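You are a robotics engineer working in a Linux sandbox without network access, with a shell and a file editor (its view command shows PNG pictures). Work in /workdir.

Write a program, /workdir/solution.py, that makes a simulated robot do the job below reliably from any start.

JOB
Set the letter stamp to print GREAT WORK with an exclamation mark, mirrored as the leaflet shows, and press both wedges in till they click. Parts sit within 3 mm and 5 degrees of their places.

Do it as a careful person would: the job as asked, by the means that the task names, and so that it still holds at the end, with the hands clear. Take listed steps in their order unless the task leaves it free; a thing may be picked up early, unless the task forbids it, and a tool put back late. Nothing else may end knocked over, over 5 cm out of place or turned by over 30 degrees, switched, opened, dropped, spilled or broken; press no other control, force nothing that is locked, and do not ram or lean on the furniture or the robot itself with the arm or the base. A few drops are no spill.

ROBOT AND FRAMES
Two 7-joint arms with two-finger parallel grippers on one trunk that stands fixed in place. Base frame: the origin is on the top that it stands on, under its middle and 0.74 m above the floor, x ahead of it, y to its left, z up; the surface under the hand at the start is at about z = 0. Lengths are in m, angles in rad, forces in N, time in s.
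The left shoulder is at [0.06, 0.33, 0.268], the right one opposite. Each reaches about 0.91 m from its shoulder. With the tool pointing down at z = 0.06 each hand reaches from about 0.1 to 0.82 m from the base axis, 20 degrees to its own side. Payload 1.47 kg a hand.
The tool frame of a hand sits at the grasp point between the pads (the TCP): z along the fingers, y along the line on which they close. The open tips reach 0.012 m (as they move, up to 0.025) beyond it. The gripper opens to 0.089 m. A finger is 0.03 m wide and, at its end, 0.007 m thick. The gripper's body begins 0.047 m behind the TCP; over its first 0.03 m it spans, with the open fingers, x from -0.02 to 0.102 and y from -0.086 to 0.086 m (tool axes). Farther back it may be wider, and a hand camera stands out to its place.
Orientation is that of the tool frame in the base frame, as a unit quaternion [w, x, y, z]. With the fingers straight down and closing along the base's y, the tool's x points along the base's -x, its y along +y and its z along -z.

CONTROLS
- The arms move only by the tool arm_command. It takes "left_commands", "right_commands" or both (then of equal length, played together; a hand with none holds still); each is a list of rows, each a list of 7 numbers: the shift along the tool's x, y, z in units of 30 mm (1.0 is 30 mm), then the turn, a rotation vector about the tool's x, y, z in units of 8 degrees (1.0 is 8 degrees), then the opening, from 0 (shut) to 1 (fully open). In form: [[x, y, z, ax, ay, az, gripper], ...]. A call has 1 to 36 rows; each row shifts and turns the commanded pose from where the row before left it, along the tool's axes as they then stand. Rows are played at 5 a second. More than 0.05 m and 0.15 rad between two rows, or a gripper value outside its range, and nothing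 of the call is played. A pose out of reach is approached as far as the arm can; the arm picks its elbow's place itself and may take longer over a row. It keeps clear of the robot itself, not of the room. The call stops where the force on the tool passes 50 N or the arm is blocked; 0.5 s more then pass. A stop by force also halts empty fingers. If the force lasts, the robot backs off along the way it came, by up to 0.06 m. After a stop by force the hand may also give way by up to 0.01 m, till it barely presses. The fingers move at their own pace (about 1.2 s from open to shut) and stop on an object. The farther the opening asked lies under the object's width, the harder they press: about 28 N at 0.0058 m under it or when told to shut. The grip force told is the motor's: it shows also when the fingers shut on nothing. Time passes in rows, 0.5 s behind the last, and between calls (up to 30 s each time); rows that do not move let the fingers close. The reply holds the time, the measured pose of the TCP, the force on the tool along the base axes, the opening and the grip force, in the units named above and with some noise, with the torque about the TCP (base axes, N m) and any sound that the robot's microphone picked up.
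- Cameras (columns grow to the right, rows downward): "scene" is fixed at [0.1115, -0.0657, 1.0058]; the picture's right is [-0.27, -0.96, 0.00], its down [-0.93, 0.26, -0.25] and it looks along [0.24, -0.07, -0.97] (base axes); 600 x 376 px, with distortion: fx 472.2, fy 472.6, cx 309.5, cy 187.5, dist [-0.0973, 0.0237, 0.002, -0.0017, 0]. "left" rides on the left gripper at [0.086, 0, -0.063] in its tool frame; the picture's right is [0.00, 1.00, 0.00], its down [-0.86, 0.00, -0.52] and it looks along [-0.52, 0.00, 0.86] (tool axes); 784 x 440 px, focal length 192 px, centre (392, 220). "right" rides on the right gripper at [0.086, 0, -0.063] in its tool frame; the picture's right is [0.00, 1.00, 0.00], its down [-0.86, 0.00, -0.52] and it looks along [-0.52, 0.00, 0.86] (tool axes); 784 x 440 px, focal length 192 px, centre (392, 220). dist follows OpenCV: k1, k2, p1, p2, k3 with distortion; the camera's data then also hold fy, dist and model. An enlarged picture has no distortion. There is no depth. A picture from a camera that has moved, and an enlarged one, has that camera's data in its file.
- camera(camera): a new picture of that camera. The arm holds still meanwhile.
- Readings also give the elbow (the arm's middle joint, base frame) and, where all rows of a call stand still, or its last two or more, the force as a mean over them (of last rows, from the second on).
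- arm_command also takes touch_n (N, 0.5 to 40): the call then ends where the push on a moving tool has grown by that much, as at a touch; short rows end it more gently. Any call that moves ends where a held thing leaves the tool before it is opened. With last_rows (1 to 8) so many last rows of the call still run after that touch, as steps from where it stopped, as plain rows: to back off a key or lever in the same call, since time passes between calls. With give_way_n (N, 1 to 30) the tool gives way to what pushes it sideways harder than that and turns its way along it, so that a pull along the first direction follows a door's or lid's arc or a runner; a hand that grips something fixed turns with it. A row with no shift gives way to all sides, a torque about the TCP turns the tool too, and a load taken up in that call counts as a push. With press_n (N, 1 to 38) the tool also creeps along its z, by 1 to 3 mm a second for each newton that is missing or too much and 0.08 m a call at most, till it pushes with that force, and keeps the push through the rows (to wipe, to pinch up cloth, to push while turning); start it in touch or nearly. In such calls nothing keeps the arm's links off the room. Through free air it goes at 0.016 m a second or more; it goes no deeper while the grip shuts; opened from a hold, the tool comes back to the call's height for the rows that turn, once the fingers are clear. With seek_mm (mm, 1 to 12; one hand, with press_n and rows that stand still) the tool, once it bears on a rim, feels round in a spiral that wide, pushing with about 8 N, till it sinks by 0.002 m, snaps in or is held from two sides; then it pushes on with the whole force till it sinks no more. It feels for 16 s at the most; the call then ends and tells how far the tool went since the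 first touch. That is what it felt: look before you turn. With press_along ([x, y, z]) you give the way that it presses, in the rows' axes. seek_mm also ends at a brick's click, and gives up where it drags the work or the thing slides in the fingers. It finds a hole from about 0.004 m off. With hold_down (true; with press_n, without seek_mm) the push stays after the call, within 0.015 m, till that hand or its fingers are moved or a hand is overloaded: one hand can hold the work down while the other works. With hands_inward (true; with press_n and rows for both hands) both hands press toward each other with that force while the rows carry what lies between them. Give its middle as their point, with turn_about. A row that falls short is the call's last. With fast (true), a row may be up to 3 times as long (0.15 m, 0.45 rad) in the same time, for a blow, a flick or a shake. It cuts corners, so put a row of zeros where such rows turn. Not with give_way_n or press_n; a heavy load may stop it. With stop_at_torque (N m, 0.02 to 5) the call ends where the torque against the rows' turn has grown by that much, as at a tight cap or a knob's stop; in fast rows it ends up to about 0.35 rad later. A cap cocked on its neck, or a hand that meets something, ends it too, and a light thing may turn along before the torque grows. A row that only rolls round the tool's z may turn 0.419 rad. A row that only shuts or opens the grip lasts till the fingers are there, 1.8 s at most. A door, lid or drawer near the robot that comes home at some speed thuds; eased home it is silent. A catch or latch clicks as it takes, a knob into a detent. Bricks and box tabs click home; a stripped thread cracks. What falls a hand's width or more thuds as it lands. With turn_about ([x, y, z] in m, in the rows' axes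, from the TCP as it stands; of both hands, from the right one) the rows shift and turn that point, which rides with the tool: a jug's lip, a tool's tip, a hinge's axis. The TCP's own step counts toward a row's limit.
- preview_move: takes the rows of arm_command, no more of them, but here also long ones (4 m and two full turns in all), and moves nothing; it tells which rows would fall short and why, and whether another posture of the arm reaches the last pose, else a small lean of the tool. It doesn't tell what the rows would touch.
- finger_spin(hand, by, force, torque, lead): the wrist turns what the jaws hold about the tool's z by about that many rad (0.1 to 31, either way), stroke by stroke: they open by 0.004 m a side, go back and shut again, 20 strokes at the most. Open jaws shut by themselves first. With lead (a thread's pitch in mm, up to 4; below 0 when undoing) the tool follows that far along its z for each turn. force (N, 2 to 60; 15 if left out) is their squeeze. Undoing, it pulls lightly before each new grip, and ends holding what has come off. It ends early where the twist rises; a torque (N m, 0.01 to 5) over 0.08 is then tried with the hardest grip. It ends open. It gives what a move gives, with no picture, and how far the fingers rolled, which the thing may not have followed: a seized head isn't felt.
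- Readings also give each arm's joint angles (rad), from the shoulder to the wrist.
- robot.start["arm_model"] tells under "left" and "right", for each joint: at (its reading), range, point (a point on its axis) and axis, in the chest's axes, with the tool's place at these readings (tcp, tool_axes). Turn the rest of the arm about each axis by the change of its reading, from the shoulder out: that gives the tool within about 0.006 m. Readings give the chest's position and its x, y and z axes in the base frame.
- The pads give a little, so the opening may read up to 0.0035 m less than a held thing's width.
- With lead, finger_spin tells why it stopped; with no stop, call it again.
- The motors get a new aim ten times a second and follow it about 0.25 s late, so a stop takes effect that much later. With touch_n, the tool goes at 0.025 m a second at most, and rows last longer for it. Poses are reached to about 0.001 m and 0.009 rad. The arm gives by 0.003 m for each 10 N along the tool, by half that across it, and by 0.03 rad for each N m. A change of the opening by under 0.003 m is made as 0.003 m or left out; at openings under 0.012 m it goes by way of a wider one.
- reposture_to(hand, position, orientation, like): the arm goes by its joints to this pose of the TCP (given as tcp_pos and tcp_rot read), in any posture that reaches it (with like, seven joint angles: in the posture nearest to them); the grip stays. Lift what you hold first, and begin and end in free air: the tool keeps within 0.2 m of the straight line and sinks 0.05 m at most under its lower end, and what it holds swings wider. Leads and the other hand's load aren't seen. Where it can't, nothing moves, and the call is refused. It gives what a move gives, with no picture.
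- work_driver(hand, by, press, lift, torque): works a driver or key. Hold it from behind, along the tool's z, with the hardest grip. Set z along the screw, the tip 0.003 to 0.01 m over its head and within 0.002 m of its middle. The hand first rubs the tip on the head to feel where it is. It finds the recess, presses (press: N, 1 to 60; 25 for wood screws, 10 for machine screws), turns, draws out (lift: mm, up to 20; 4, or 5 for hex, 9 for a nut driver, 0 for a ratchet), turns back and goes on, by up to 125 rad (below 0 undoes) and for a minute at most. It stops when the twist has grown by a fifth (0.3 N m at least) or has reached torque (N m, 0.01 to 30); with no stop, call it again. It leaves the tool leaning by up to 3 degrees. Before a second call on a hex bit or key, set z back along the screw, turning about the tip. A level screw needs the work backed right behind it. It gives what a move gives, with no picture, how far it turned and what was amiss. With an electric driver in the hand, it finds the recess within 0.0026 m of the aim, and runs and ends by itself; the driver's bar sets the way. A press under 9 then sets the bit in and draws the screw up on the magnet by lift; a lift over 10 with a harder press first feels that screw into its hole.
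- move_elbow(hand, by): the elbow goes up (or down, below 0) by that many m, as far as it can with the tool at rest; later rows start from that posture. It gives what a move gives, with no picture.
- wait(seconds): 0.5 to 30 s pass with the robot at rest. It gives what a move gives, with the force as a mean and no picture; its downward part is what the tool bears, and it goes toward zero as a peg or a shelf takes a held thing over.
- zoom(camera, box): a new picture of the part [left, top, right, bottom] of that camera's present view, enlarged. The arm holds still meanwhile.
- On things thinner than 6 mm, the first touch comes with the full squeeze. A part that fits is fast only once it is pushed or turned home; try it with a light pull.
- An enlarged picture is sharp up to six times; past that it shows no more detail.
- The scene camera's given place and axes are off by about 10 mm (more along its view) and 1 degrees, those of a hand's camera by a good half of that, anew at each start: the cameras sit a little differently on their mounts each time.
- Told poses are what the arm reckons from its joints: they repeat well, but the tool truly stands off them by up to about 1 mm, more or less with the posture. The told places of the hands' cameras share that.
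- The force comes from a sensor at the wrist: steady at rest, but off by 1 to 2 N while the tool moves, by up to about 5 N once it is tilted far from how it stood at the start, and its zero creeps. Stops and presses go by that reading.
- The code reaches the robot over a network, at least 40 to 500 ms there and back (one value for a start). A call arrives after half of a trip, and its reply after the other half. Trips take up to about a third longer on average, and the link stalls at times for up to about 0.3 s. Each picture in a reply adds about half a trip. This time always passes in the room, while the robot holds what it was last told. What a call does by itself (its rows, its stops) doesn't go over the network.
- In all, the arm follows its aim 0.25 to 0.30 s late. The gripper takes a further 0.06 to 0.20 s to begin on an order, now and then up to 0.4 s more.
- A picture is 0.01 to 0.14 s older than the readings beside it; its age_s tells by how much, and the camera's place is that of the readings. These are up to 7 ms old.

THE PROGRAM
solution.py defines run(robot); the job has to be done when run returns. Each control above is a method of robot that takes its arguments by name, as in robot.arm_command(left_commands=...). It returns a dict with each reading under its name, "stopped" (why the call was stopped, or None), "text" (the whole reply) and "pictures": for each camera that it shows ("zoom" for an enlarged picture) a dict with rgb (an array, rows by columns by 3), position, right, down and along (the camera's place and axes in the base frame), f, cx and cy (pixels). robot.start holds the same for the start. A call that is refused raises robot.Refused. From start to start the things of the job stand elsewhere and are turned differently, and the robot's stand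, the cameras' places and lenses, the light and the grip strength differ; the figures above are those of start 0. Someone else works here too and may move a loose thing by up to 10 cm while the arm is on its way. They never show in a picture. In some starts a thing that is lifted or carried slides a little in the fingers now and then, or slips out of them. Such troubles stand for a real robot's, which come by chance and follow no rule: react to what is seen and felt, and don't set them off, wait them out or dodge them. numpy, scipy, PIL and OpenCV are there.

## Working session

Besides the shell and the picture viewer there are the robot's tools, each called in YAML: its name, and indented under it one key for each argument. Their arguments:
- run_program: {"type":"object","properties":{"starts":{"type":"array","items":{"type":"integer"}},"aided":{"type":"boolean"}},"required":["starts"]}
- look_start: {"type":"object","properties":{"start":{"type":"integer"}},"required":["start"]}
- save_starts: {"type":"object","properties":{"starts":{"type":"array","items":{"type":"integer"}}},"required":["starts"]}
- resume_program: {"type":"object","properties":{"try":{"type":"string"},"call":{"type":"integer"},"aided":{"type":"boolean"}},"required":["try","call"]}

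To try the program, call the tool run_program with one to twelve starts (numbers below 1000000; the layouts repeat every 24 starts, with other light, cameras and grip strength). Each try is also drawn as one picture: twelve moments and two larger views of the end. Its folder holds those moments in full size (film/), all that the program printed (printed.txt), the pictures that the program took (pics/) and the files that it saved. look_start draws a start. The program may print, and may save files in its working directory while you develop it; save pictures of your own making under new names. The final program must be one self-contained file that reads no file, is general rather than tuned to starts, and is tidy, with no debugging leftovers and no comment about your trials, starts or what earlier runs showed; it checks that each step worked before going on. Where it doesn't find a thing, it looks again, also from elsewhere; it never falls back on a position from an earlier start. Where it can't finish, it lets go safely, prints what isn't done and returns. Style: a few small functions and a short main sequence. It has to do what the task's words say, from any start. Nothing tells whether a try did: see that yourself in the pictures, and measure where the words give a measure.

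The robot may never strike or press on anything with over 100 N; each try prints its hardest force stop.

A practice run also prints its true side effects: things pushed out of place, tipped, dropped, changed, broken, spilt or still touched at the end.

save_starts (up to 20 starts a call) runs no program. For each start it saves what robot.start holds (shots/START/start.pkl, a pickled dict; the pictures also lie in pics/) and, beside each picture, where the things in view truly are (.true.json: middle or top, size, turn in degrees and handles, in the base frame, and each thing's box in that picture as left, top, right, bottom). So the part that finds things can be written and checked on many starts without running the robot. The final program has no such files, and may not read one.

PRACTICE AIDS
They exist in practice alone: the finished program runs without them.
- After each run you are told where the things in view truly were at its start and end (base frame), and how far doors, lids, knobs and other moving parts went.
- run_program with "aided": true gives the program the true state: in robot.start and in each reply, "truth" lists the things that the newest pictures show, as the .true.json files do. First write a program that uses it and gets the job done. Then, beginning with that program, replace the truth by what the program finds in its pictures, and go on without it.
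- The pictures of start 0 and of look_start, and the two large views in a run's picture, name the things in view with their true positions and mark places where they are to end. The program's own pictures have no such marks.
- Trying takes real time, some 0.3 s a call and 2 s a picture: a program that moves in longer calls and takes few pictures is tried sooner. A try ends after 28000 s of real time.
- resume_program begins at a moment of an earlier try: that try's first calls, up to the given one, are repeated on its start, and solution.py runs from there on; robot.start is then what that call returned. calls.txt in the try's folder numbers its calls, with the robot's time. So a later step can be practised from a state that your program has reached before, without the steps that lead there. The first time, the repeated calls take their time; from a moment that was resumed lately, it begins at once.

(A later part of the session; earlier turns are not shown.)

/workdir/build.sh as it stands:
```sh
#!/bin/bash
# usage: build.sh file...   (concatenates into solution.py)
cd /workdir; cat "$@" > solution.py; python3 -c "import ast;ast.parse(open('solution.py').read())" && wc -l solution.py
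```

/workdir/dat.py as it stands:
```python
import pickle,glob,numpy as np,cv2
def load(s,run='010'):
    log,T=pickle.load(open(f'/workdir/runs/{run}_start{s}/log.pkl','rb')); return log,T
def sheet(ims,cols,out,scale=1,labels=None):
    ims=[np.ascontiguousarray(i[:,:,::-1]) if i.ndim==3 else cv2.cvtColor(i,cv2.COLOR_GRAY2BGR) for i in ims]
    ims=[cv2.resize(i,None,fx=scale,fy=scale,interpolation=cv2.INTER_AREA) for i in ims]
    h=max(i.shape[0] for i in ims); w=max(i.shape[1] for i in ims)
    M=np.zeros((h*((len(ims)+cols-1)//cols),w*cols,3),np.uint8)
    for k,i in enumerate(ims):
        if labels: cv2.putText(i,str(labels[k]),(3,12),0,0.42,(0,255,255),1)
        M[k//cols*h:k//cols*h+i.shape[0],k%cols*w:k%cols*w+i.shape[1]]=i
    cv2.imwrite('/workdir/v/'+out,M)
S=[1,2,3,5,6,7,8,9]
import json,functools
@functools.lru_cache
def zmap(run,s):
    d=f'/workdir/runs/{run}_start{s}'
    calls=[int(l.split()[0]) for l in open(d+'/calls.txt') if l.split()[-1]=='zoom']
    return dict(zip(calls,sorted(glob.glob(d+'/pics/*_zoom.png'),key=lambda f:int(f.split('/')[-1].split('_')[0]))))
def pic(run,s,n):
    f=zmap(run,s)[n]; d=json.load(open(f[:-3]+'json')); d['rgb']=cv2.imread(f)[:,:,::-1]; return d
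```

```bash
cd /workdir && wc -l src/*.py && cat mk.sh && cat src/h_handle.py
```

```text
  122 src/a_geometry.py
  157 src/b_kit.py
  147 src/c_arm.py
  200 src/d_vision.py
  151 src/e_parts.py
  138 src/f_plan.py
  179 src/g_bench.py
  324 src/h_handle.py
   42 src/x_collect.py
   85 src/x_debug.py
   20 src/x_drop.py
   11 src/x_shift.py
 1576 total
#!/bin/bash
cd /workdir; ./build.sh src/[a-h]_*.py "$@"


# ---------------------------------------------------------------------------------------- handling

THINNEST = 7                      # fingers that shut farther than this are empty


def look_again(bench, part):
    """See from above the grip how the part lies now; None if it isn't there."""
    if part.kind != 'bar':
        kinds, rests = (['wedge'], WEDGE_RESTS) if part.kind == 'wedge' else (GLYPHS, UPRIGHT)
        return recognise([bench.eye.look(part.place, 4)], part.place, kinds, rests, expected=part)
    view = bench.eye.look(part.place, 1.7)
    shifts = apply(pose(yaw=yaw_of(part.pose)), list(product(range(-6, 7, 3), range(-24, 25, 8), [0])))
    bar, support = best_fit(part, pose(*shifts.T) @ part.pose, [view], (4, 4, 0, 3, 0, 0), bench.frame_boxes(),
                            (5, 3, 2.5, 1.2, 0.7))
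    return along_bar(bar, view, ON_TABLE)[0] if support > 0.3 else None


def approach(bench, part, grips):
    """Go to above the best grip that can be reached and has not failed before; gives it, or None."""
    arm, bad = bench.arm, np.reshape(bench.bad_grips, (-1, 5))
    grips = [grip for grip in grips if (np.abs(grip.stop - bad).max(1) > 10).all()]
    if not grips:
        return None
    stops, widths, costs, _ = map(np.array, zip(*grips))
    balls = np.r_[hand_balls(widths.max() + PLAY), hand_balls(widths.min() / 2)]
    choice = plan(arm, stops, costs, rise_over(part), balls, bench.boxes(but=part))
    if choice is None:
        return None
    arm.opening = widths[choice[0]] + PLAY
    if not arm.move(*choice[1][:-1]):
        bench.bad_grips.append(choice[1][-1])
        raise Trouble(f'the way to the {part.kind} was blocked')
    return grips[choice[0]]


def take(bench, part, stop, widths):
    """Go down to the stop, grip the part, which is between so and so wide, and lift it."""
    arm, opening = bench.arm, bench.arm.opening
    if arm.move(raised(stop, rise_over(part) - 18), speed=CARRY) and arm.move(stop, speed=SLOW, touch_n=8):
        arm.grip(0)
        if widths[0] < arm.width < widths[1]:
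            bench.held = part.moved(inv(arm.tool)).squared()
            carry(bench, raised(stop, HOVER))
            return
        arm.grip(opening)
    arm.move(raised(stop, rise_over(part)), speed=CARRY)
    bench.bad_grips.append(stop)
    raise Trouble(f'the fingers did not get hold of the {part.kind}')


def pick(bench, part, grips):
    """Lift a part off the table with one of the grips, after a close look; False if none can be reached."""
    grip = approach(bench, part, grips)
    if grip is None:
        return False
    seen = look_again(bench, part)
    bench.loose.remove(part)
    if seen is None:
        bench.bad_grips.append(grip.stop)
        raise Trouble(f'the {part.kind} is not where it was')
    seen = seen.turned_like(part.pose)
    distance, angle = apart(part.pose, seen.pose)
    if seen.kind != part.kind or distance > 6 or angle > 8:
        bench.loose.append(seen)
        raise Trouble(f'the {part.kind} lies otherwise than expected')
    take(bench, seen, stop_of(seen.pose @ inv(part.pose) @ tool_pose(grip.stop)), grip.width + np.array([-5.5, 5.5]))
    if part.kind == 'bar' and (bench.arm.width < 15.1) != (grip.width < 15.1):
        bench.held.pose = bench.held.pose @ pose(roll=90)
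        raise Trouble('the bar lies on another side than expected')
    return True


def carry(bench, *stops, speed=CARRY, **options):
    """Move with the held part; False if it was stopped by a touch."""
    arrived = bench.arm.move(*stops, speed=speed, **options)
    if not arrived:
        bench.arm.grip(0)
    if bench.arm.width < THINNEST:
        bench.dropped, bench.held = bench.held.kind, None
        raise Trouble(f'the {bench.dropped} slipped out')
    return arrived


def check_hold(bench):
    """See how the part sits in the fingers, where it may have slid."""
    held = bench.held
    view = bench.eye.look(apply(bench.arm.tool, [held.place])[0], 1.5 if held.kind == 'bar' else 4)
    slides = [pose(x, 0, z, pitch=turn) for x, z, turn in product((0, -4, 4), (0, 4, 8, -4), (0, -6, 6, -14, 14))]
    for tried in (slides[:1], slides):
        starts = [view.tool @ pose(*held.place) @ slide @ pose(*-held.place) @ held.pose for slide in tried]
        seen, support = best_fit(held, starts, [view], IN_HAND, (), (3, 2, 1.2, 0.7), view.tool)
        if held.kind == 'bar':
            seen, support = along_bar(seen, view, IN_HAND, view.tool)
        if support > 0.6:
            break
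    if support > 0.35:
        bench.held = seen.moved(inv(view.tool))


def let_go(bench, play):
    """Open the fingers and lift them off the part; gives the part as it is left."""
    arm, part = bench.arm, bench.held.moved(bench.arm.tool)
    arm.grip(arm.width + 2 + play)
    bench.held = None
    arm.move(raised(arm.aim, rise_over(part)), speed=CARRY)
    return part


def free_spots(bench):
    """Places on the table with room around them that the hand can reach from any side."""
    spots = np.array(list(product(range(180, 480, 30), np.arange(*bench.area[:, 1] + (90, -50), 30), [15])))
    reach = flat_distance(spots, SHOULDER)
    room = clearance(spots[:, None], 0, bench.boxes()) * ((reach > 340) & (reach < 620))
    return spots[room >= min(46, room.max() - 10)]


def put_down(bench):
    """Stand the held part on a free spot, as upright as the grip allows; gives it as it is left."""
    arm, held, boxes = bench.arm, bench.held, bench.boxes()
    moves = np.array([pose(*spot[:2], 0, yaw) for spot in free_spots(bench) for yaw in range(-180, 180, 30)])
    way = sum(flat_distance(place_of(moves), end) for end in (arm.aim, bench.frame.place))
    goals, costs, spares = [], [], []
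    for stance, pitch, height, spare in landings(held):
        tool = tool_pose([0, 0, height + max(0.5 - spare, 0), 0, pitch])
        tool[:2, 3] = -place_of(tool @ held.pose)[:2]
        stops = stop_of(moves @ tool)
        merit = 60 * stance + 20 * can_go_on(arm, held.moved(tool), moves, boxes) + 30 * min(spare, 0)
        goals += list(stops)
        costs += list(way / 60 + abs(stops[:, 3] - arm.aim[3]) / 90 - merit)
        spares += [max(spare - 0.5, 0)] * len(stops)
    choice = plan(arm, goals, np.array(costs), HOVER + 10, np.r_[hand_balls(arm.width + PLAY), load_balls(held)], boxes)
    if choice is None or not carry(bench, *choice[1][:-1]):
        raise Trouble(f'the {held.kind} could not be taken to a free place')
    goal, spare = choice[1][-1], min(spares[choice[0]], 45)
    carry(bench, raised(goal, 14), speed=2 * SLOW)
    carry(bench, raised(goal, -spare), speed=2 * CREEP, touch_n=4)
    return let_go(bench, PLAY).settled()


def fetch(bench, part):
    """Take a part that lies awkwardly to a free spot, and stand it up if that can be done; False if out of reach."""
    if not isinstance(part, Stray) and pick(bench, part, fetching_grips(part)):
        bench.loose.append(put_down(bench))
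        return True
    grip = approach(bench, part, rough_grips(part, yaw_of(bench.frame.pose)))
    if grip:
        bench.loose.remove(part)
        take(bench, part, grip.stop, (THINNEST, 42))
        bench.dropped = put_down(bench).kind
    return grip is not None


def make_room(bench, part):
    """Take away the nearest neighbour of a part that the fingers can't get at."""
    gaps = {other: gap_between(part, other) for other in bench.loose if other is not part}
    if not any(fetch(bench, other) for other in sorted(gaps, key=gaps.get) if gaps[other] < 45):
        bench.loose.remove(part)
        bench.bad_grips.clear()
        raise Trouble(f'the {part.kind} is out of reach')


def check_frame(bench):
    """See where the frame stands now."""
    view = bench.eye.look(bench.frame.place, 1.6)
    hidden = [*bench.seated_boxes(1.5), bench.held.moved(view.tool).box(2)]
    frame, support = best_fit(bench.frame, [bench.frame.pose], [view], FRAME_SPREAD, hidden)
    if support < 0.3:
        raise FrameMoved('the frame is not where it was')
    bench.frame = frame


def stop_at(bench, slot, x, y, z, yaw=0):
    """The stop that holds the part this far off its place in the frame."""
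    return stop_of(bench.frame.pose @ slot.pose @ pose(x, y, z, yaw) @ inv(bench.held.pose))


def above_place(bench, slot):
    return (inv(bench.frame.pose @ slot.pose) @ bench.arm.tool @ bench.held.pose)[2, 3]


def lower_block(bench, slot, attempt):
    """Feel for the rim, move over against the bar, go down into the line and along it to the place.

    Each further attempt goes down farther along the line, in case the block before stands in the way.
    """
    def stops(*path):
        return [stop_at(bench, slot, gap, y * np.sign(slot.place[1]), z + error) for y, z in path]

    room = slot.place[0] + (POCKET[0] - slot.size[0]) / 2
    gap, error, rim = 0 if slot.kind == 'wedge' else -min(2.5 + 4 * attempt, room - 2), 0, RIM - FLOOR
    if not carry(bench, *stops((2, 32), (2, rim + 4)), speed=SLOW, touch_n=6):
        return False
    if not carry(bench, *stops((2, rim - 4)), speed=CREEP, touch_n=4):
        error = above_place(bench, slot) - rim - 0.6
        carry(bench, *stops((2, rim + 1.8), (-1, rim + 1.8)), speed=2 * CREEP)
    carry(bench, *stops((-1, rim - 4), (0, 1.5), (0, 0.8)), speed=2 * CREEP, touch_n=8)
    height = above_place(bench, slot)
    if height - error > (7 if slot.kind == 'wedge' else 3):
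        return False
    if gap:
        carry(bench, stop_at(bench, slot, 0, 0, height), speed=CREEP, touch_n=5)
    return True


def lower_bar(bench, slot):
    """Straight down; an end that bears on the rim is felt into its notch."""
    carry(bench, stop_at(bench, slot, 0, 0, 14), speed=SLOW, touch_n=5)
    carry(bench, stop_at(bench, slot, 0, 0, 0.8), speed=CREEP, touch_n=5)
    for _ in range(3):
        if above_place(bench, slot) < 2.5:
            break
        bench.arm.play([[0] * 7] * 2, press_n=8, seek_mm=3)
        bench.arm.aim = stop_of(bench.arm.tool)
    return above_place(bench, slot) < 2.5


def set_in_frame(bench, slot):
    """Carry the held part to its place, lower it in and let go."""
    arm, held = bench.arm, bench.held
    turns = (0, 180) if held.kind == 'bar' else (0,)
    if held.pose[2, 2] > 0:
        held.pose = held.pose @ pose(roll=180)
    balls, boxes = np.r_[hand_balls(arm.width), load_balls(held)], [*bench.fixed_boxes(), *bench.loose_boxes(1.5)]
    choice = plan(arm, [stop_at(bench, slot, 0, 0, 0, turn) for turn in turns], 0, HOVER - FLOOR, balls, boxes)
    if choice is None or not carry(bench, *choice[1][:-1]):
        raise Trouble(f'the {held.kind} could not be taken to the frame')
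    held.pose = held.pose @ pose(yaw=turns[choice[0]])
    for attempt in range(4):
        check_frame(bench)
        check_hold(bench)
        if lower_bar(bench, slot) if held.kind == 'bar' else lower_block(bench, slot, attempt):
            let_go(bench, 6)
            return
        carry(bench, raised(arm.aim, HOVER - FLOOR - above_place(bench, slot)), speed=SLOW)
    raise Trouble(f'the {held.kind} does not go into its place')


def is_in_place(bench, slot):
    """Whether a picture shows the part within 3 mm and 5 degrees of its place."""
    due = slot.moved(bench.frame.pose)
    view = bench.eye.look(due.place, 1.6 if slot.kind == 'bar' else 4)
    seen, support = best_fit(due, due.pose @ pose(np.array([0, -2, 2])), [view], IN_FRAME)
    distance, angle = apart(due.pose, seen.pose)
    return support > 0.25 and distance < 3 and angle < 5


def press_wedge(bench, slot, clicks):
    """Press on the wedge with the shut fingertips, harder and harder, till one more click has been heard."""
    arm, wedge = bench.arm, slot.moved(bench.frame.pose)
    yaw = arm.aim[3] + wrap(yaw_of(wedge.pose) - arm.aim[3], 180)
    shift = -np.cos(np.radians(yaw - yaw_of(wedge.pose))) * (FINGER / 2 - 4)
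    top = grip_stop(wedge, yaw, 0, shift, FLOOR + slot.size[2])
    arm.grip(0)
    arm.move(raised(top, 12), speed=CARRY)
    for depth in (4, 9, 13, 16, 19, 22):
        if not arm.move(raised(top, -depth), speed=2 * CREEP) or arm.clicks > clicks:
            break
    arm.move(raised(top, HOVER), speed=2 * SLOW)
    return arm.clicks > clicks


def place(bench, slot):
    """One step toward having the part in its place; True once it is there."""
    part = bench.find(slot.kind)
    bench.go_home()
    if isinstance(part, Stray) or not pick(bench, part, setting_grips(part)):
        if not fetch(bench, part):
            make_room(bench, part)
        return False
    set_in_frame(bench, slot)
    if not is_in_place(bench, slot):
        raise Trouble(f'the {slot.kind} does not sit in its place')
    return True


def set_aside(bench):
    """Free the hand: on a free spot if it gets to one, else on whatever lies below it."""
    try:
        bench.loose.append(put_down(bench))
    except Trouble:
        if bench.held:
            bench.arm.move(raised(bench.arm.aim, TIPS - bench.arm.aim[2]), speed=SLOW, touch_n=4)
            let_go(bench, PLAY)


def install(bench, slot):
    """Find the part for this place and set it there.  A step that fails is begun anew, at times from a new survey."""
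    for attempt in range(1, 32):
        try:
            if attempt % 8 == 0:
                bench.start_over()
            if place(bench, slot):
                bench.seated.append(slot)
                bench.bad_grips.clear()
                return
        except Trouble as trouble:
            print(f'Trying again: {trouble}.')
            if bench.held:
                set_aside(bench)
            if isinstance(trouble, FrameMoved):
                bench.start_over()
    raise Trouble(f'the {slot.kind} could not be set')


def run(robot):
    bench = Bench(robot)
    try:
        park_left_arm(robot)
        bench.arm.move(raised(bench.arm.aim, max(360 - bench.arm.aim[2], 0)))
        bench.find_frame()
        bench.mark_out()
        while bench.wanted:
            slot, clicks = bench.wanted[0], bench.arm.clicks
            install(bench, slot)
            if slot.kind == 'wedge' and not any(press_wedge(bench, slot, clicks) for _ in range(3)):
                print('Not done: a wedge is in its place but did not click.')
            bench.wanted.remove(slot)
    except (Trouble, robot.Refused) as trouble:
        print(f'Stopped: {trouble}. Not set: {", ".join(slot.kind for slot in bench.wanted)}.')
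        if bench.held:
            set_aside(bench)
    bench.go_home()
```

```bash
cd /workdir && cat src/g_bench.py src/e_parts.py
```

```text
# --------------------------------------------------------------------------------------- the bench

OUTLOOKS = [(330, -180, 0, -28), (250, -190, 170, -22), (320, -40, 90, -25), (330, -310, -90, -25)]
FRAME_SPREAD = (1.5, 1.5, 0.3, 0.7, 0, 0)
TABLE = np.array([(-45, -800), (900, 400)])
RIGHT, LEFT, BACK = 358, 390, 380                 # how far the job's part of the table reaches from the frame


class Bench:
    """What is known of the table: the frame and the parts set in it, the leaflet and the loose parts."""

    def __init__(self, robot):
        self.arm = Arm(robot)
        self.eye = Eye(self.arm)
        self.frame = self.leaflet = self.held = self.dropped = None
        self.area, self.loose, self.wanted, self.seated, self.bad_grips = TABLE, [], assembly(), [], []

    def fixed_boxes(self):
        """The robot, the leaflet, the wall, and the end of the table where other work stands."""
        back, left = self.area[1]
        wall, other_work = (pose(back + 50), (50, 2000, 2000), 0), (pose(580, left + 400), (400, 400, 140), 0)
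        return [*ROBOT, leaflet_box(self.leaflet, 7), wall, other_work]

    def seated_boxes(self, padding):
        return [part.moved(self.frame.pose).box(padding) for part in self.seated]

    def loose_boxes(self, padding, but=None):
        return [part.box(padding) for part in self.loose if part is not but]

    def frame_boxes(self):
        return [*self.frame.boxes(FRAME_BODY + HANDLES, 1.5), *self.seated_boxes(1)]

    def boxes(self, but=None):
        return [*self.fixed_boxes(), *self.loose_boxes(1.5, but), *self.frame_boxes()]

    def coloured_boxes(self):
        """All that is known and could be taken for a block or a wedge."""
        return [leaflet_box(self.leaflet, 2), *self.frame.boxes(HANDLES, 1.5), *self.seated_boxes(1.5)[1:],
                *(part.box(2) for part in self.loose if part.kind != 'bar')]

    def missing(self):
        return list((Counter(slot.kind for slot in self.wanted) - Counter(part.kind for part in self.loose)).elements())

    def go(self, stops):
        """Take the empty hand to the first of the stops that it can reach."""
        choice = plan(self.arm, stops, 10 * np.arange(len(stops)), 0, hand_balls(self.arm.opening), self.boxes())
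        return choice is not None and self.arm.move(*choice[1])

    def go_home(self):
        """Up to above the table's middle, and into the plain posture."""
        home = stop_of(tool_pose([*HOME, np.clip(swung(self.arm.aim, HOME)[3], -100, 150), 0]))
        if self.arm.aim[2] < HOME[2] - 1 and not self.go([home]):
            self.arm.move(raised(self.arm.aim, HOME[2] - self.arm.aim[2]), speed=CARRY)
        self.arm.jump(home)

    def outlooks(self, turn):
        """Wide pictures of the table from high above, one side after the other."""
        for x, y, yaw, pitch in OUTLOOKS:
            stop = self.eye.facing(np.array([x, y, 0]), yaw + turn, pitch, 400)
            if self.arm.jump(stop):
                yield self.eye.overlook()

    def views_around(self, target, distance, zoom):
        """Pictures of a place from each side that the hand can get to."""
        for side in (-90, 0, 90, 170):
            if self.go([self.eye.facing(target, side + turn, pitch, distance + back)
                        for back, turn, pitch in product((0, 60), (0, -25, 25), (0, -15, 12, -30))]):
                yield self.eye.look(target, zoom)

    def find_frame(self):
        """Find the frame and the leaflet, and with the frame's edges the camera's true place on the hand."""
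        chance = np.random.default_rng(0)
        for turn in (0, 30, -30):
            far = list(islice(self.outlooks(turn), 2 if turn == 0 else 4))
            if not far:
                continue
            self.frame, _ = find_oblong(far, 'frame', self.area, [], 7)
            if self.area is TABLE:
                self.leaflet = find_leaflet(far, self.frame.pose @ pose(0, 185, -RIM / 2))
            views, results = far + list(self.views_around(self.frame.place, 200, 2)), []
            for mount in self.eye.mount @ pose(*chance.normal(size=(6, 6)) * np.c_[[5, 5, 9, 0.5, 0.5, 0.5]]):
                frame = self.frame.moved(np.eye(4))
                for view in views:
                    view.camera = view.told @ mount
                support = fit(frame, views, (10, 10, 0.5, 2, 0, 0, 7, 7, 12, 0.6, 0.6, 0.6), self.seated_boxes(3),
                              (20, 14, 10, 6, 4, 2.5, 2.5, 2.5, 1.5, 1.5, 1, 0.7))
                results.append((support, frame, inv(views[0].told) @ views[0].camera))
            support, frame, mount = max(results, key=itemgetter(0))
            self.go_home()
            if support > 0.47:
                self.frame, self.eye.mount = frame, mount
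                return
        raise Trouble('the frame was not found')

    def mark_out(self):
        """Take the job's part of the table to lie around the frame, as far as the wall and the other work."""
        x, y, _ = self.frame.place
        self.area = np.array([(TABLE[0, 0], y - RIGHT), (x + BACK, y + LEFT)])

    def start_over(self):
        """Forget the loose parts, and find the frame anew."""
        self.go_home()
        self.find_frame()
        self.loose, self.dropped, self.bad_grips = [], None, []

    def is_new(self, place, room):
        """Whether the place lies on the job's part of the table, and no known part lies there."""
        return inside(place, self.area) and all(flat_distance(place, part.place) > room for part in self.loose)

    def identify(self, spot):
        """Look closely at a coloured spot: the wedge or upright block that lies there, or None."""
        view = self.eye.look(spot, 6)
        is_red = sample(tints(view), view.project(spot)[None, None])[0, 0, 0] > 0.5
        return recognise([view], spot, *((['wedge'], WEDGE_RESTS) if is_red else (GLYPHS, UPRIGHT)))

    def survey(self, turn):
        """Look the table over and note the loose parts that are not known yet; gives the spots that stay unclear."""
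        views, unclear = [], []
        self.go_home()
        for view in self.outlooks(turn):
            views.append(view)
            for spot in coloured_spots(view, [*self.coloured_boxes(), self.frame.box(2)]):
                if set(self.missing()) - {'bar'} and self.is_new(spot, 16) and flat_distance(spot, self.arm.aim) < 480:
                    part = self.identify(spot)
                    if part and self.is_new(part.place, 12):
                        self.loose.append(part)
                    unclear.append(spot)
            if not self.missing():
                break
        if not views:
            raise Trouble('the table could not be looked over')
        self.leaflet = find_leaflet(views, self.leaflet)
        if 'bar' in self.missing():
            hidden = [*ROBOT, leaflet_box(self.leaflet, 2), self.frame.box(3)]
            bar, score = find_oblong(views, 'bar', self.area, hidden, 3)
            if score > 0.045 and gap_between(bar, self.frame) > 0:
                self.loose.append(bar)
        return [spot for spot in unclear if self.is_new(spot, 16)]

    def examine(self, place, kind):
        """Look at a place from all sides for a part that has fallen, and note how it lies."""
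        kinds, known = [kind, *sorted(set(self.missing()) - {kind, 'bar'})], (self.area, self.coloured_boxes())
        for _ in range(2):
            place = np.array([*place[:2], 20])
            views = list(self.views_around(place, *((220, 1.8) if kind == 'bar' else (190, 2.5))))
            if len(views) < 2:
                return
            part = fallen_bar(views, *known) if kind == 'bar' else fallen_block(views, place, kinds, *known)
            if not isinstance(part, Stray) or flat_distance(part.place, place) < 60:
                break
            place = part.place
        if part:
            self.loose.append(part)

    def search(self, kind):
        """Look for the parts of this kind till all are known: where one has just dropped, then everywhere."""
        near, dropped, self.dropped = self.arm.aim, self.dropped, None
        if dropped:
            self.examine(near, dropped)
        for turn in (0, 35, -35):
            if kind not in self.missing():
                return
            if turn:
                self.loose.clear()
            places = sorted([self.frame.place, *self.survey(turn)], key=lambda place: flat_distance(place, near))
            while places and kind in self.missing():
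                self.examine(places[0], kind)
                places = [place for place in places[:8] if flat_distance(place, places[0]) > 40]

    def find(self, kind):
        """The loose part of this kind that is to be taken next: a stray, else the handiest one."""
        self.search(kind)
        parts = [part for part in self.loose if part.kind == kind]
        if not parts:
            raise Trouble(f'no {kind} was found')
        parts.sort(key=lambda part: flat_distance(part.place, self.frame.place))
        return max(parts, key=lambda part: (isinstance(part, Stray), part.upright))


# ------------------------------------------------------------------------------- telling the parts
# How far a fit may move a part, as x, y, z, yaw, pitch, roll.

ON_TABLE = (3, 3, 0, 6, 0, 0)
IN_HAND = (1.5, 0.4, 1, 0.7, 2, 0.5)
IN_FRAME = (2, 1, 0.7, 3, 2, 2)
ANYHOW = (5, 5, 5, 4, 4, 10)


def hues(view):
    """How much redder and how much bluer than the table the pixels are."""
    logs = np.log(cv2.GaussianBlur(view.image, (0, 0), 0.7) + 12)
    tint, green = logs - logs[..., 1:2], logs[..., 1]
    return np.moveaxis(tint - np.median(tint[green > np.percentile(green, 40)], 0), -1, 0)[::2]


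def tints(view):
    """How red, wooden and inky the pixels are."""
    red, blue = hues(view)
    wedge = np.clip((red - 0.3 * np.abs(blue) - 0.16) / 0.1, 0, 1)
    wood, ink = np.clip((red - blue - 0.08) / 0.16, 0, 1), np.clip((blue + red - 0.12) / 0.25, 0, 1)
    return np.dstack([wedge, wood * (1 - wedge), ink * (1 - wedge)])


def coloured_spots(view, hidden):
    """The places where something small and coloured shows, the plainest first."""
    colour = tints(view).sum(2) * view.clear_of(hidden)
    blobs = cv2.GaussianBlur(colour, (0, 0), 4.5) - cv2.GaussianBlur(colour, (0, 0), 13)
    peaks = np.argwhere((blobs > 0.08) & (blobs == cv2.dilate(blobs, np.ones((21, 21)))))
    return [view.on_level(peak[::-1], 15) for peak in sorted(peaks, key=lambda peak: -blobs[tuple(peak)])]


def painted(thing, view, corner, shrink, size):
    """The tints that a part would give in a shrunken square of the picture."""
    def pixels(points):
        return np.round(16 * (view.project(points) - corner) / shrink).astype(np.int32)

    picture = np.zeros((size, size, 3), np.uint8)
    colour = (255, 0, 0) if thing.kind == 'wedge' else (0, 255, 0)
    cv2.fillConvexPoly(picture, cv2.convexHull(pixels(thing.corners())), colour, shift=4)
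    if thing.kind in GLYPHS and (place_of(view.camera) - thing.place) @ thing.pose[:3, 2] > thing.size[2] / 2:
        for level in thing.size[2] / 2 + np.array([0, RELIEF]):
            outlines = [pixels(apply(thing.pose, np.insert(line, 2, level, 1))) for line in GLYPHS[thing.kind]]
            cv2.fillPoly(picture, outlines, (0, 0, 255), shift=4)
    return picture.astype(np.float32) / 255


class Patch:
    """The tints of a picture within reach of a place, against which parts are tried."""
    CELL, SIZE, WEIGHTS = 0.75, 72, np.float32([1, 0.7, 1.3])

    def __init__(self, view, near, reach):
        self.view, self.near, self.margin = view, near, round(reach / self.CELL)
        self.shrink = self.CELL * view.scale(near)
        self.corner = view.project(near) - self.shrink * self.SIZE / 2
        cells = np.stack(np.meshgrid(*[np.arange(-self.margin, self.SIZE + self.margin)] * 2), -1)
        colours = tints(view) * view.clear_of([])[..., None]
        self.seen = cv2.GaussianBlur(sample(colours, self.corner + self.shrink * cells), (0, 0), 0.7) * self.WEIGHTS

    def match(self, thing):
        """How well the part explains the tints, from 0 to 1, and the part shifted to where it does so best."""
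        picture = painted(thing, self.view, self.corner, self.shrink, self.SIZE)
        picture = cv2.GaussianBlur(picture, (0, 0), 0.7) * self.WEIGHTS
        norm = np.linalg.norm(picture) + 1e-6
        _, score, _, (u, v) = cv2.minMaxLoc(cv2.matchTemplate(self.seen, picture, cv2.TM_CCORR) / norm)
        around = self.seen[v:v + self.SIZE, u:u + self.SIZE][cv2.dilate(picture.sum(2), np.ones((11, 11))) > 0]
        pixel = self.view.project(thing.place) + self.shrink * (np.array([u, v]) - self.margin)
        shift = self.view.on_level(pixel, thing.place[2]) - thing.place
        return score / max(np.linalg.norm(around), norm / 3), thing.moved(pose(*shift))

    def likely(self, kinds, rests):
        """The parts that explain the tints best."""
        found = [max((self.match(resting(kind, *self.near[:2], pose(yaw=yaw) @ rest))
                      for yaw in range(quarter, quarter + 90, 9)), key=itemgetter(0))
                 for kind, rest, quarter in product(kinds, rests, range(0, 360, 90))]
        return [thing for score, thing in sorted(found, key=itemgetter(0))[-6:] if score > 0.85]


def recognise(views, near, kinds, rests, expected=None):
    """The part that lies on the table near a place, or None; where it is a close thing, the expected one."""
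    patches = [Patch(view, near, 18) for view in views]
    trials = [(0, thing) for patch in patches for thing in patch.likely(kinds, rests)]
    trials += [(0.015, patches[0].match(expected)[1])] if expected else []
    rated = [(0, None)]
    for bonus, thing in trials:
        support = fit(thing, views, ON_TABLE)
        score = np.mean([patch.match(thing)[0] for patch in patches])
        rated += [(score + support / 4 + bonus, thing)] * int(score > 0.75 and score + support / 2 > 1.08)
    return max(rated, key=itemgetter(0))[1]


def best_fit(thing, starts, views, spread, *options):
    """Fit the thing from each of several poses; gives the best result and its support."""
    things = [Thing(thing.kind, start) for start in starts]
    supports = [fit(trial, views, spread, *options) for trial in things]
    return things[np.argmax(supports)], max(supports)


def along_bar(bar, view, spread, axes=np.eye(4)):
    """Fit the bar from several places along its length, as the edges of an end are easily taken for each other."""
    return best_fit(bar, bar.pose @ pose(np.arange(-3, 4)), [view], spread, (), (1.2, 0.8, 0.6), axes)


def stray_middle(views, near, area, known):
    """The middle of a coloured thing near a place that the known boxes do not account for, or None."""
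    span = np.arange(-110, 110, 2)
    grid = np.stack(np.meshgrid(span + near[0], span + near[1], np.arange(1, 72, 2)), -1)
    rows, states = grid.reshape(len(span), -1, 3), []
    for view in views:
        red, blue = hues(view)
        state = np.where((red > 0.09) | (red + blue > 0.25), 1, -1).astype(np.float32) * view.clear_of(known)
        states.append(sample(state, view.project(rows)).reshape(grid.shape[:3]))
    votes = np.sum(np.greater(states, 0.5), 0) * np.all(np.greater(states, -0.5), 0) * inside(grid, area)
    lumps, _ = ndimage.label(votes >= 2)
    sizes = np.bincount(lumps.ravel(), votes.ravel())[1:]
    sizes[sizes > 40000] = 0
    if sizes.max(initial=0) < 400:
        return None
    lump = lumps == sizes.argmax() + 1
    return np.average(grid[lump], 0, votes[lump] ** 2)


def fallen_block(views, near, kinds, area, known):
    """A block or wedge that has fallen near a place, or None.  A stray is taken to be of the first kind."""
    middle = stray_middle(views, near, area, known)
    if middle is None:
        return None
    part = middle[2] < 24 and recognise(views, middle, kinds, UPRIGHT + TOPPLED)
    return part or Stray(kinds[0], resting(kinds[0], *middle[:2], pose()).pose, middle[2] + 8)


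def fallen_bar(views, area, hidden):
    """The bar, with either end on the table, the frame or a block.  None if it isn't seen."""
    length, _, height = SIZES['bar']
    starts = []
    for view in views:
        bar, _ = find_oblong([view], 'bar', area, hidden, 3, FLOOR)
        ends = view.project(apply(bar.pose, [(x * length / 2, 0, height / 2) for x in (-1, 1)]))
        for lifts in product((0, FLOOR, RIM + 2), repeat=2):
            first, second = (view.on_level(end, lift + height) for end, lift in zip(ends, lifts))
            x, y, z = second - first
            top = pose(*(first + second) / 2, *np.degrees([np.arctan2(y, x), -np.arctan2(z, length)]))
            starts.append(top @ pose(z=-height / 2))
    bar, _ = best_fit(Thing('bar', starts[0]), starts, views, ANYHOW, hidden, (6, 4, 2.5, 1.5))
    starts = bar.pose @ pose(np.array([[-3], [0], [3]]), roll=np.array([0, 30, -30, 90])).reshape(-1, 4, 4)
    bar, support = best_fit(bar, starts, views, ANYHOW, hidden)
    if support < 0.35:
        return None
    return bar.settled() if bar.corners()[:, 2].max() < 20 else Stray('bar', bar.pose, bar.place[2] + height / 2)
```

```bash
cd /workdir && cat lg.sh && ./lg.sh 016 32 0 60 220 | head -120; cat t25.py; cat off.py
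```

```text
#!/bin/bash
# usage: lg.sh run start fromcall tocall
awk -v a=$3 -v b=$4 '{n=substr($1,2)+0} n>=a && n<=b' runs/$1_start$2/log.txt | sed 's/stopped in row/STOP/; s/(right hand): //; s/the force on the tool changed by as much as was asked.*/touch/; s/  */ /g; s/\[ /[/g; s/np.float32//g; s/array//g' | cut -c1-${5:-210}
[1 t3] arm_ 0 [326.3 -500.9 257.9 -180.11 0. ] w88.7 F [-0.1 0.1 0. ] M [-0.01 -0.01 0. ] 
[2 t5] repo 0 {'hand': 'left'} [326.5 -500.6 257.7 -180. -0. ] w88.7 F [0.1 0. 0.2] M [-0.01 0.01 0. ] 
[3 t7] arm_ 3 [325.7 -500.9 359.8 -180.11 0.11] w88.7 F [0.1 0. 0.1] M [0.01 0.01 -0.01] 
[4 t10] repo 0 {'hand': 'right'} [304.6 -179. 303.7 0.25 -28.02] w88.7 F [0.4 1. 1.2] M [-0.12 0.09 -0.05] 
[6 t14] repo 0 {'hand': 'right'} [242.7 -187.4 305.1 169.69 -21.87] w88.7 F [-0.2 -0.4 -0.8] M [0.05 0.04 -0.04] 
[7 t14] oblong frame [286. -58. 11.05 -90. 0. 0. ] 0.085
[7 t14] leaflet [467. -59.5 0. -89.5 0. 0. ]
[8 t14] plan 24 0.1s [286.03 -75.42 119.9 -90. -0. ] [256.97 -150.04]
[9 t25] arm_ 34 [286.1 -75.5 120.1 -89.84 -0.16] w88.7 F [0.2 0. 0.1] M [0. 0.03 0. ] 
[11 t25] plan 24 0.1s [303.53 -57.86 119.69 0. -0. ] [291.87 -69.57]
[12 t29] arm_ 13 [303.2 -57.6 119.6 -0.34 0.23] w88.7 F [0. -0.6 0.2] M [0.09 0.01 0. ] 
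[14 t29] plan 24 0.1s [285.98 -40.5 119.63 90. -0. ] [297.68 -52.08]
[15 t32] arm_ 13 [286. -40.4 119.6 90.16 0.24] w88.7 F [0.1 -0.3 0. ] M [0.05 0.01 0. ] 
[17 t32] plan 24 0.1s [268.95 -54.94 119.74 170. -0. ] [280.3 -45.32]
[18 t36] arm_ 13 [269.4 -55.7 119.6 170.13 -0.01] w88.7 F [-0.2 -0.1 0.1] M [0.01 -0.02 0.01] 
[20 t36] plan 1 0.0s [320. -150. 280. 150. -0.] [285.97 -86.63]
[21 t41] arm_ 7 [320. -149.8 280.9 150.09 0.11] w88.7 F [-0.1 0. 0.4] M [-0.01 -0.02 0. ] 
[22 t42] repo 0 {'hand': 'right'} [319.9 -150. 280.4 149.98 -0.22] w88.7 F [-0.1 -0.1 0.3] M [0.02 -0.01 0. ] 
[22 t42] >> install bar
[22 t42] mount [0.42 -0.25 -0.66 0.31 -0.4 0.27] frame [285.1 -59.02 10.89 -90.13 0. 0. ]
[23 t43] repo 0 {'hand': 'right'} [319.8 -149.9 280.4 149.98 -0.22] w88.7 F [-0.1 -0.3 0.4] M [0.05 -0.01 0. ] 
[24 t47] repo 0 {'hand': 'right'} [305.2 -180.3 303.8 0.16 -28.13] w88.7 F [0.3 0.4 1. ] M [-0.06 0.08 -0.01] 
[26 t47] recognise [277.33 -204.55 15. ] ('wedge', ([276.44, -204.86, 6.7 , 36.31, 90. , 0. ])) TRUE locking wedge [276. -207. 7.] yaw -143.0 tilt 90
[27 t47] recognise [368.24 -114.94 15. ] ('wedge', ([368.52, -113.25, 6.7 , -128.64, 90. , 0. ])) TRUE locking wedge [368. -115. 7.] yaw 50.0 tilt 90
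[28 t47] recognise [261.22 79.19 15. ] ('T', ([259.38, 86.87, 12.5 , 84.99, 0. , 0. ])) TRUE letter t block [259. 84. 14.] yaw 85.0 tilt 0
[29 t47] recognise [299.8 -354.9 15. ] ('A', ([297.16, -364.22, 12.5 , -96.43, 0. , 0. ])) TRUE letter a block [297. -367. 14.] yaw -96.0 tilt 0
[30 t47] recognise [281.48 235.05 15. ] ('!', ([280.99, 228.95, 12.5 , 128.7 , 0. , 0. ])) TRUE exclamation mark block [280. 225. 14.] yaw 127.0 tilt 0
[31 t47] recognise [418.59 -23.78 15. ] ('W', ([422.27, -14.27, 12.5 , -49.31, 0. , 0. ])) TRUE letter w block [422. -16. 14.] yaw -49.0 tilt 0
[32 t47] recognise [360.19 -282.33 15. ] ('G', ([359.37, -290.68, 12.5 , 74.74, 0. , 0. ])) TRUE letter g block [359. -293. 14.] yaw 74.0 tilt 0
[33 t47] recognise [292.89 -270.87 15. ] ('K', ([290.38, -277.99, 12.5 , -76.26, 0. , 0. ])) TRUE letter k block [290. -280. 14.] yaw -77.0 tilt 0
[34 t47] recognise [366.49 -217.84 15. ] ('E', ([366.02, -219.84, 12.5 , 45.53, 0. , 0. ])) TRUE letter e block [366. -222. 14.] yaw 47.0 tilt 0
[35 t61] repo 0 {'hand': 'right'} [242. -188. 305.3 169.93 -21.87] w88.7 F [-0.5 -0.5 -0.5] M [0.07 -0.01 -0.05] 
[37 t61] recognise [190.52 38.48 15. ] ('R', ([189.62, 48.01, 12.5 , -76.61, 0. , 0. ])) TRUE letter r block [189. 47. 14.] yaw -77.0 tilt 0
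[38 t61] recognise [135.15 -223.48 15. ] ('R', ([129.82, -225.67, 12.5 , 23.21, 0. , 0. ])) TRUE letter r block [130. -227. 14.] yaw 22.0 tilt 0
[39 t61] recognise [186.47 -83.03 15. ] ('O', ([183.52, -78.01, 12.5 , 122.66, 0. , 0. ])) TRUE letter o block [184. -79. 14.] yaw -57.0 tilt 0
[40 t67] repo 0 {'hand': 'right'} [320.3 -48.6 305. 89.81 -25.08] w88.7 F [-0.3 0.2 -0.1] M [0.01 -0.03 -0.04] 
[42 t72] repo 0 {'hand': 'right'} [329.9 -301.4 304.9 -90.09 -24.83] w88.7 F [0.4 -0.3 1. ] M [0.06 0.04 -0.02] 
[43 t72] leaflet [469.49 -57.98 0. -90. 0. 0. ]
[43 t72] oblong bar [193.17 -242.97 6.9 -76. 0. 0. ] 0.091
[44 t78] repo 0 {'hand': 'right'} [319.9 -149.7 279.8 -61.34 -0.22] w88.7 F [0.1 -0.3 0.4] M [0.04 -0.01 0.01] 
[44 t78] >> pick bar
[44 t78] plan 2 0.0s None 
[44 t78] >> fetch bar
[44 t78] >> pick bar
[45 t78] plan 18 0.1s [191.17 -234.94 31. -76. -35. ] [277.06 -178.31]
[46 t80] arm_ 6 [190.8 -235.7 80.9 -76.02 -34.85] w29.3 F [0.7 0.2 1.1] M [0.02 0.08 -0.04] 
[47 t80] best_fit bar 35 [194.33 -243.51 6.9 -75.79 0. 0. ] moved [6.8 25. 0. 0.21 0. 0. ] q0.54 TRUE line bar [195. -244. 7.] yaw 104.0 tilt 0
[47 t80] best_fit bar 7 [194.07 -242.65 6.9 -75.75 0. 0. ] moved [2.11 -0.04 0. 0.04 0. 0. ] q0.54 TRUE line bar [195. -244. 7.] yaw 104.0 tilt 0
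[47 t80] >> take bar
[48 t82] arm_ 1 [192.6 -234. 62.6 -76.17 -34.92] w29.3 F [0.2 0.2 1. ] M [0.02 0.02 0.01] 
[49 t84] arm_ 7 {'touch_n': 8} [192.1 -234.5 31.4 -76.06 -34.81] w29.3 F [0.6 0.4 0.9] M [-0.02 0.07 -0.03] 
[50 t86] arm_ 2 [192. -234.5 31.4 -75.99 -34.76] w16.0 F [0.7 0.3 0.9] M [-0.05 0.04 0. ] 
[51 t87] arm_ 3 [191.4 -234.2 81.9 -76.12 -34.83] w16.0 F [0.6 0.4 -0.1] M [-0.02 0.06 -0.04] 
[51 t87] >> put_down
[52 t87] plan 372 0.2s [420. -288.6 31.4 -90. -34.77] [268.02 -252.62]
[53 t91] arm_ 12 [420. -289.1 91.5 -90.06 -34.56] w16.0 F [0.4 0. -0.1] M [0.02 0.03 -0.01] 
[54 t93] arm_ 5 [420.1 -288.6 45.7 -90.03 -34.64] w16.0 F [0.4 -0.1 0.2] M [0.06 0.03 0. ] 
[55 t95] arm_ 7 {'touch_n': 4} [420.3 -288.7 31.4 -90.03 -34.64] w16.0 F [0.4 0.3 0.9] M [-0.06 0.05 -0.02] STOP 7 touch
[56 t96] arm_ 2 [420.2 -288.7 31.5 -89.87 -34.72] w16.0 F [0.5 0.3 0.7] M [-0.04 0.04 0. ] 
[57 t98] arm_ 2 [420.2 -288.7 31.4 -89.87 -34.72] w31.9 F [0.5 0.2 0.6] M [-0.01 0.04 -0.01] 
[58 t99] arm_ 3 [419.4 -289. 80.8 -89.87 -34.72] w31.9 F [0.8 0. 0.6] M [0.01 0.08 -0.05] 
[59 t99] plan 1 0.0s [320. -150. 280. -61.87 -0. ] [386.87 -242.47]
[60 t102] arm_ 7 [319.7 -150. 279.9 -61.85 -0.16] w31.9 F [-0.2 -0.1 -0.1] M [0.02 -0.02 -0.01] 
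import re,pickle,sys
from off import *
for d in sorted(glob.glob('runs/01[1-4]_start*')):
    run,s=re.match(r'runs/(\d+)_start(\d+)',d).groups(); s=int(s)
    st=pickle.load(open(d+'/state00.pkl','rb')); w=88.8; last=None; seen=set(); stage=''
    for l in open(d+'/log.txt'):
        m=re.search(r' w([\d.]+) F',l)
        if m: w=float(m.group(1))
        m=re.search(r'>> (\S+)',l)
        if m: stage=m.group(1)
        m=re.match(r'\[(\d+) t\d+\] best_fit bar (\d+) \[([^\]]*)\].* q([\d.]+) TRUE line bar \[([^\]]*)\] yaw (\S+) tilt (\S+)',l)
        if not m or stage not in('pick','is_in_place','set_in_frame'): continue
        n=int(m.group(1))
        if n in seen: continue
        seen.add(n)
        v=View(pic(run,s,n),st['mount'],LENS,w); c=np.array(m.group(5).split(),float); yaw=float(m.group(6)); tilt=float(m.group(7)); got=pose(*np.array(m.group(3).split(),float))
        if stage!='pick':
            th=Thing('bar',got); q=fit(th,[v],(1,1,1,1,1,1)); print(run,s,n,stage,'old',m.group(4),'new %.2f'%q); continue
        if c[2]>20: continue
        fr=Thing('frame',st['frame']); hid=fr.boxes(FRAME_BODY+HANDLES,1.5); out=[]
        for roll in (0,90):
            base=resting('bar',*c[:2],pose(yaw=yaw)@pose(roll=roll)); res=[]
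            for dx,dy in product(range(-6,7,3),range(-24,25,8)):
                th=base.moved(pose(*pose(yaw=yaw)[:2,:2]@[dx,dy])); q=fit(th,[v],(4,4,0,3,0,0),hid,(5,3,2.5,1.2,0.7))
                res.append((q,*((th.place-c)[:2]@pose(yaw=yaw)[:2,:2])))
            res=np.array(res); ok=np.abs(res[:,2])<3.5
            out.append('roll%d true %.2f (dx %.1f) false %.2f'%(roll,res[ok,0].max(initial=0),res[res[:,0].argmax(),1],res[~ok,0].max(initial=0)))
        print(run,s,n,'tilt',tilt,'old',m.group(4),*out)
import time
from dat import *
G={}
exec(''.join(open(f'/workdir/src/{f}.py').read() for f in('a_geometry','b_kit','c_arm','d_vision','e_parts')),globals())
np.set_printoptions(precision=2,suppress=True,linewidth=200)
LENS = compose(Rotation.from_matrix(np.array([[0,1,0],[-0.8567,0,-0.5158],[-0.5158,0,0.8567]]).T),[86,0,-63])
def views(log,pre,mount=np.eye(4),op=88.8): return [View(p,mount,LENS,op) for tag,p,_,_ in log if tag.startswith(pre)]
def tr(T,name): return [np.array([*np.array(t['centre'])*1000,t['yaw']]) for t in T if t['name']==name]
def overlay(view,things,gain=1.3,hidden=()):
    im=np.clip(view.image*gain,0,255).astype(np.uint8)
    m=view.clear_of(hidden); im[m<.5]=(im[m<.5]*0.6+np.array([0,0,60])).astype(np.uint8)
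    for t in things:
        p,_=edge_points(t,view)
        for q in view.project(apply(t.pose,p)): cv2.circle(im,(int(round(q[0])),int(round(q[1]))),0,(0,255,0),1)
    return im
def six(T): return np.r_[T[:3,3],Rotation.from_matrix(T[:3,:3]).as_euler('ZYX',degrees=True)]
```

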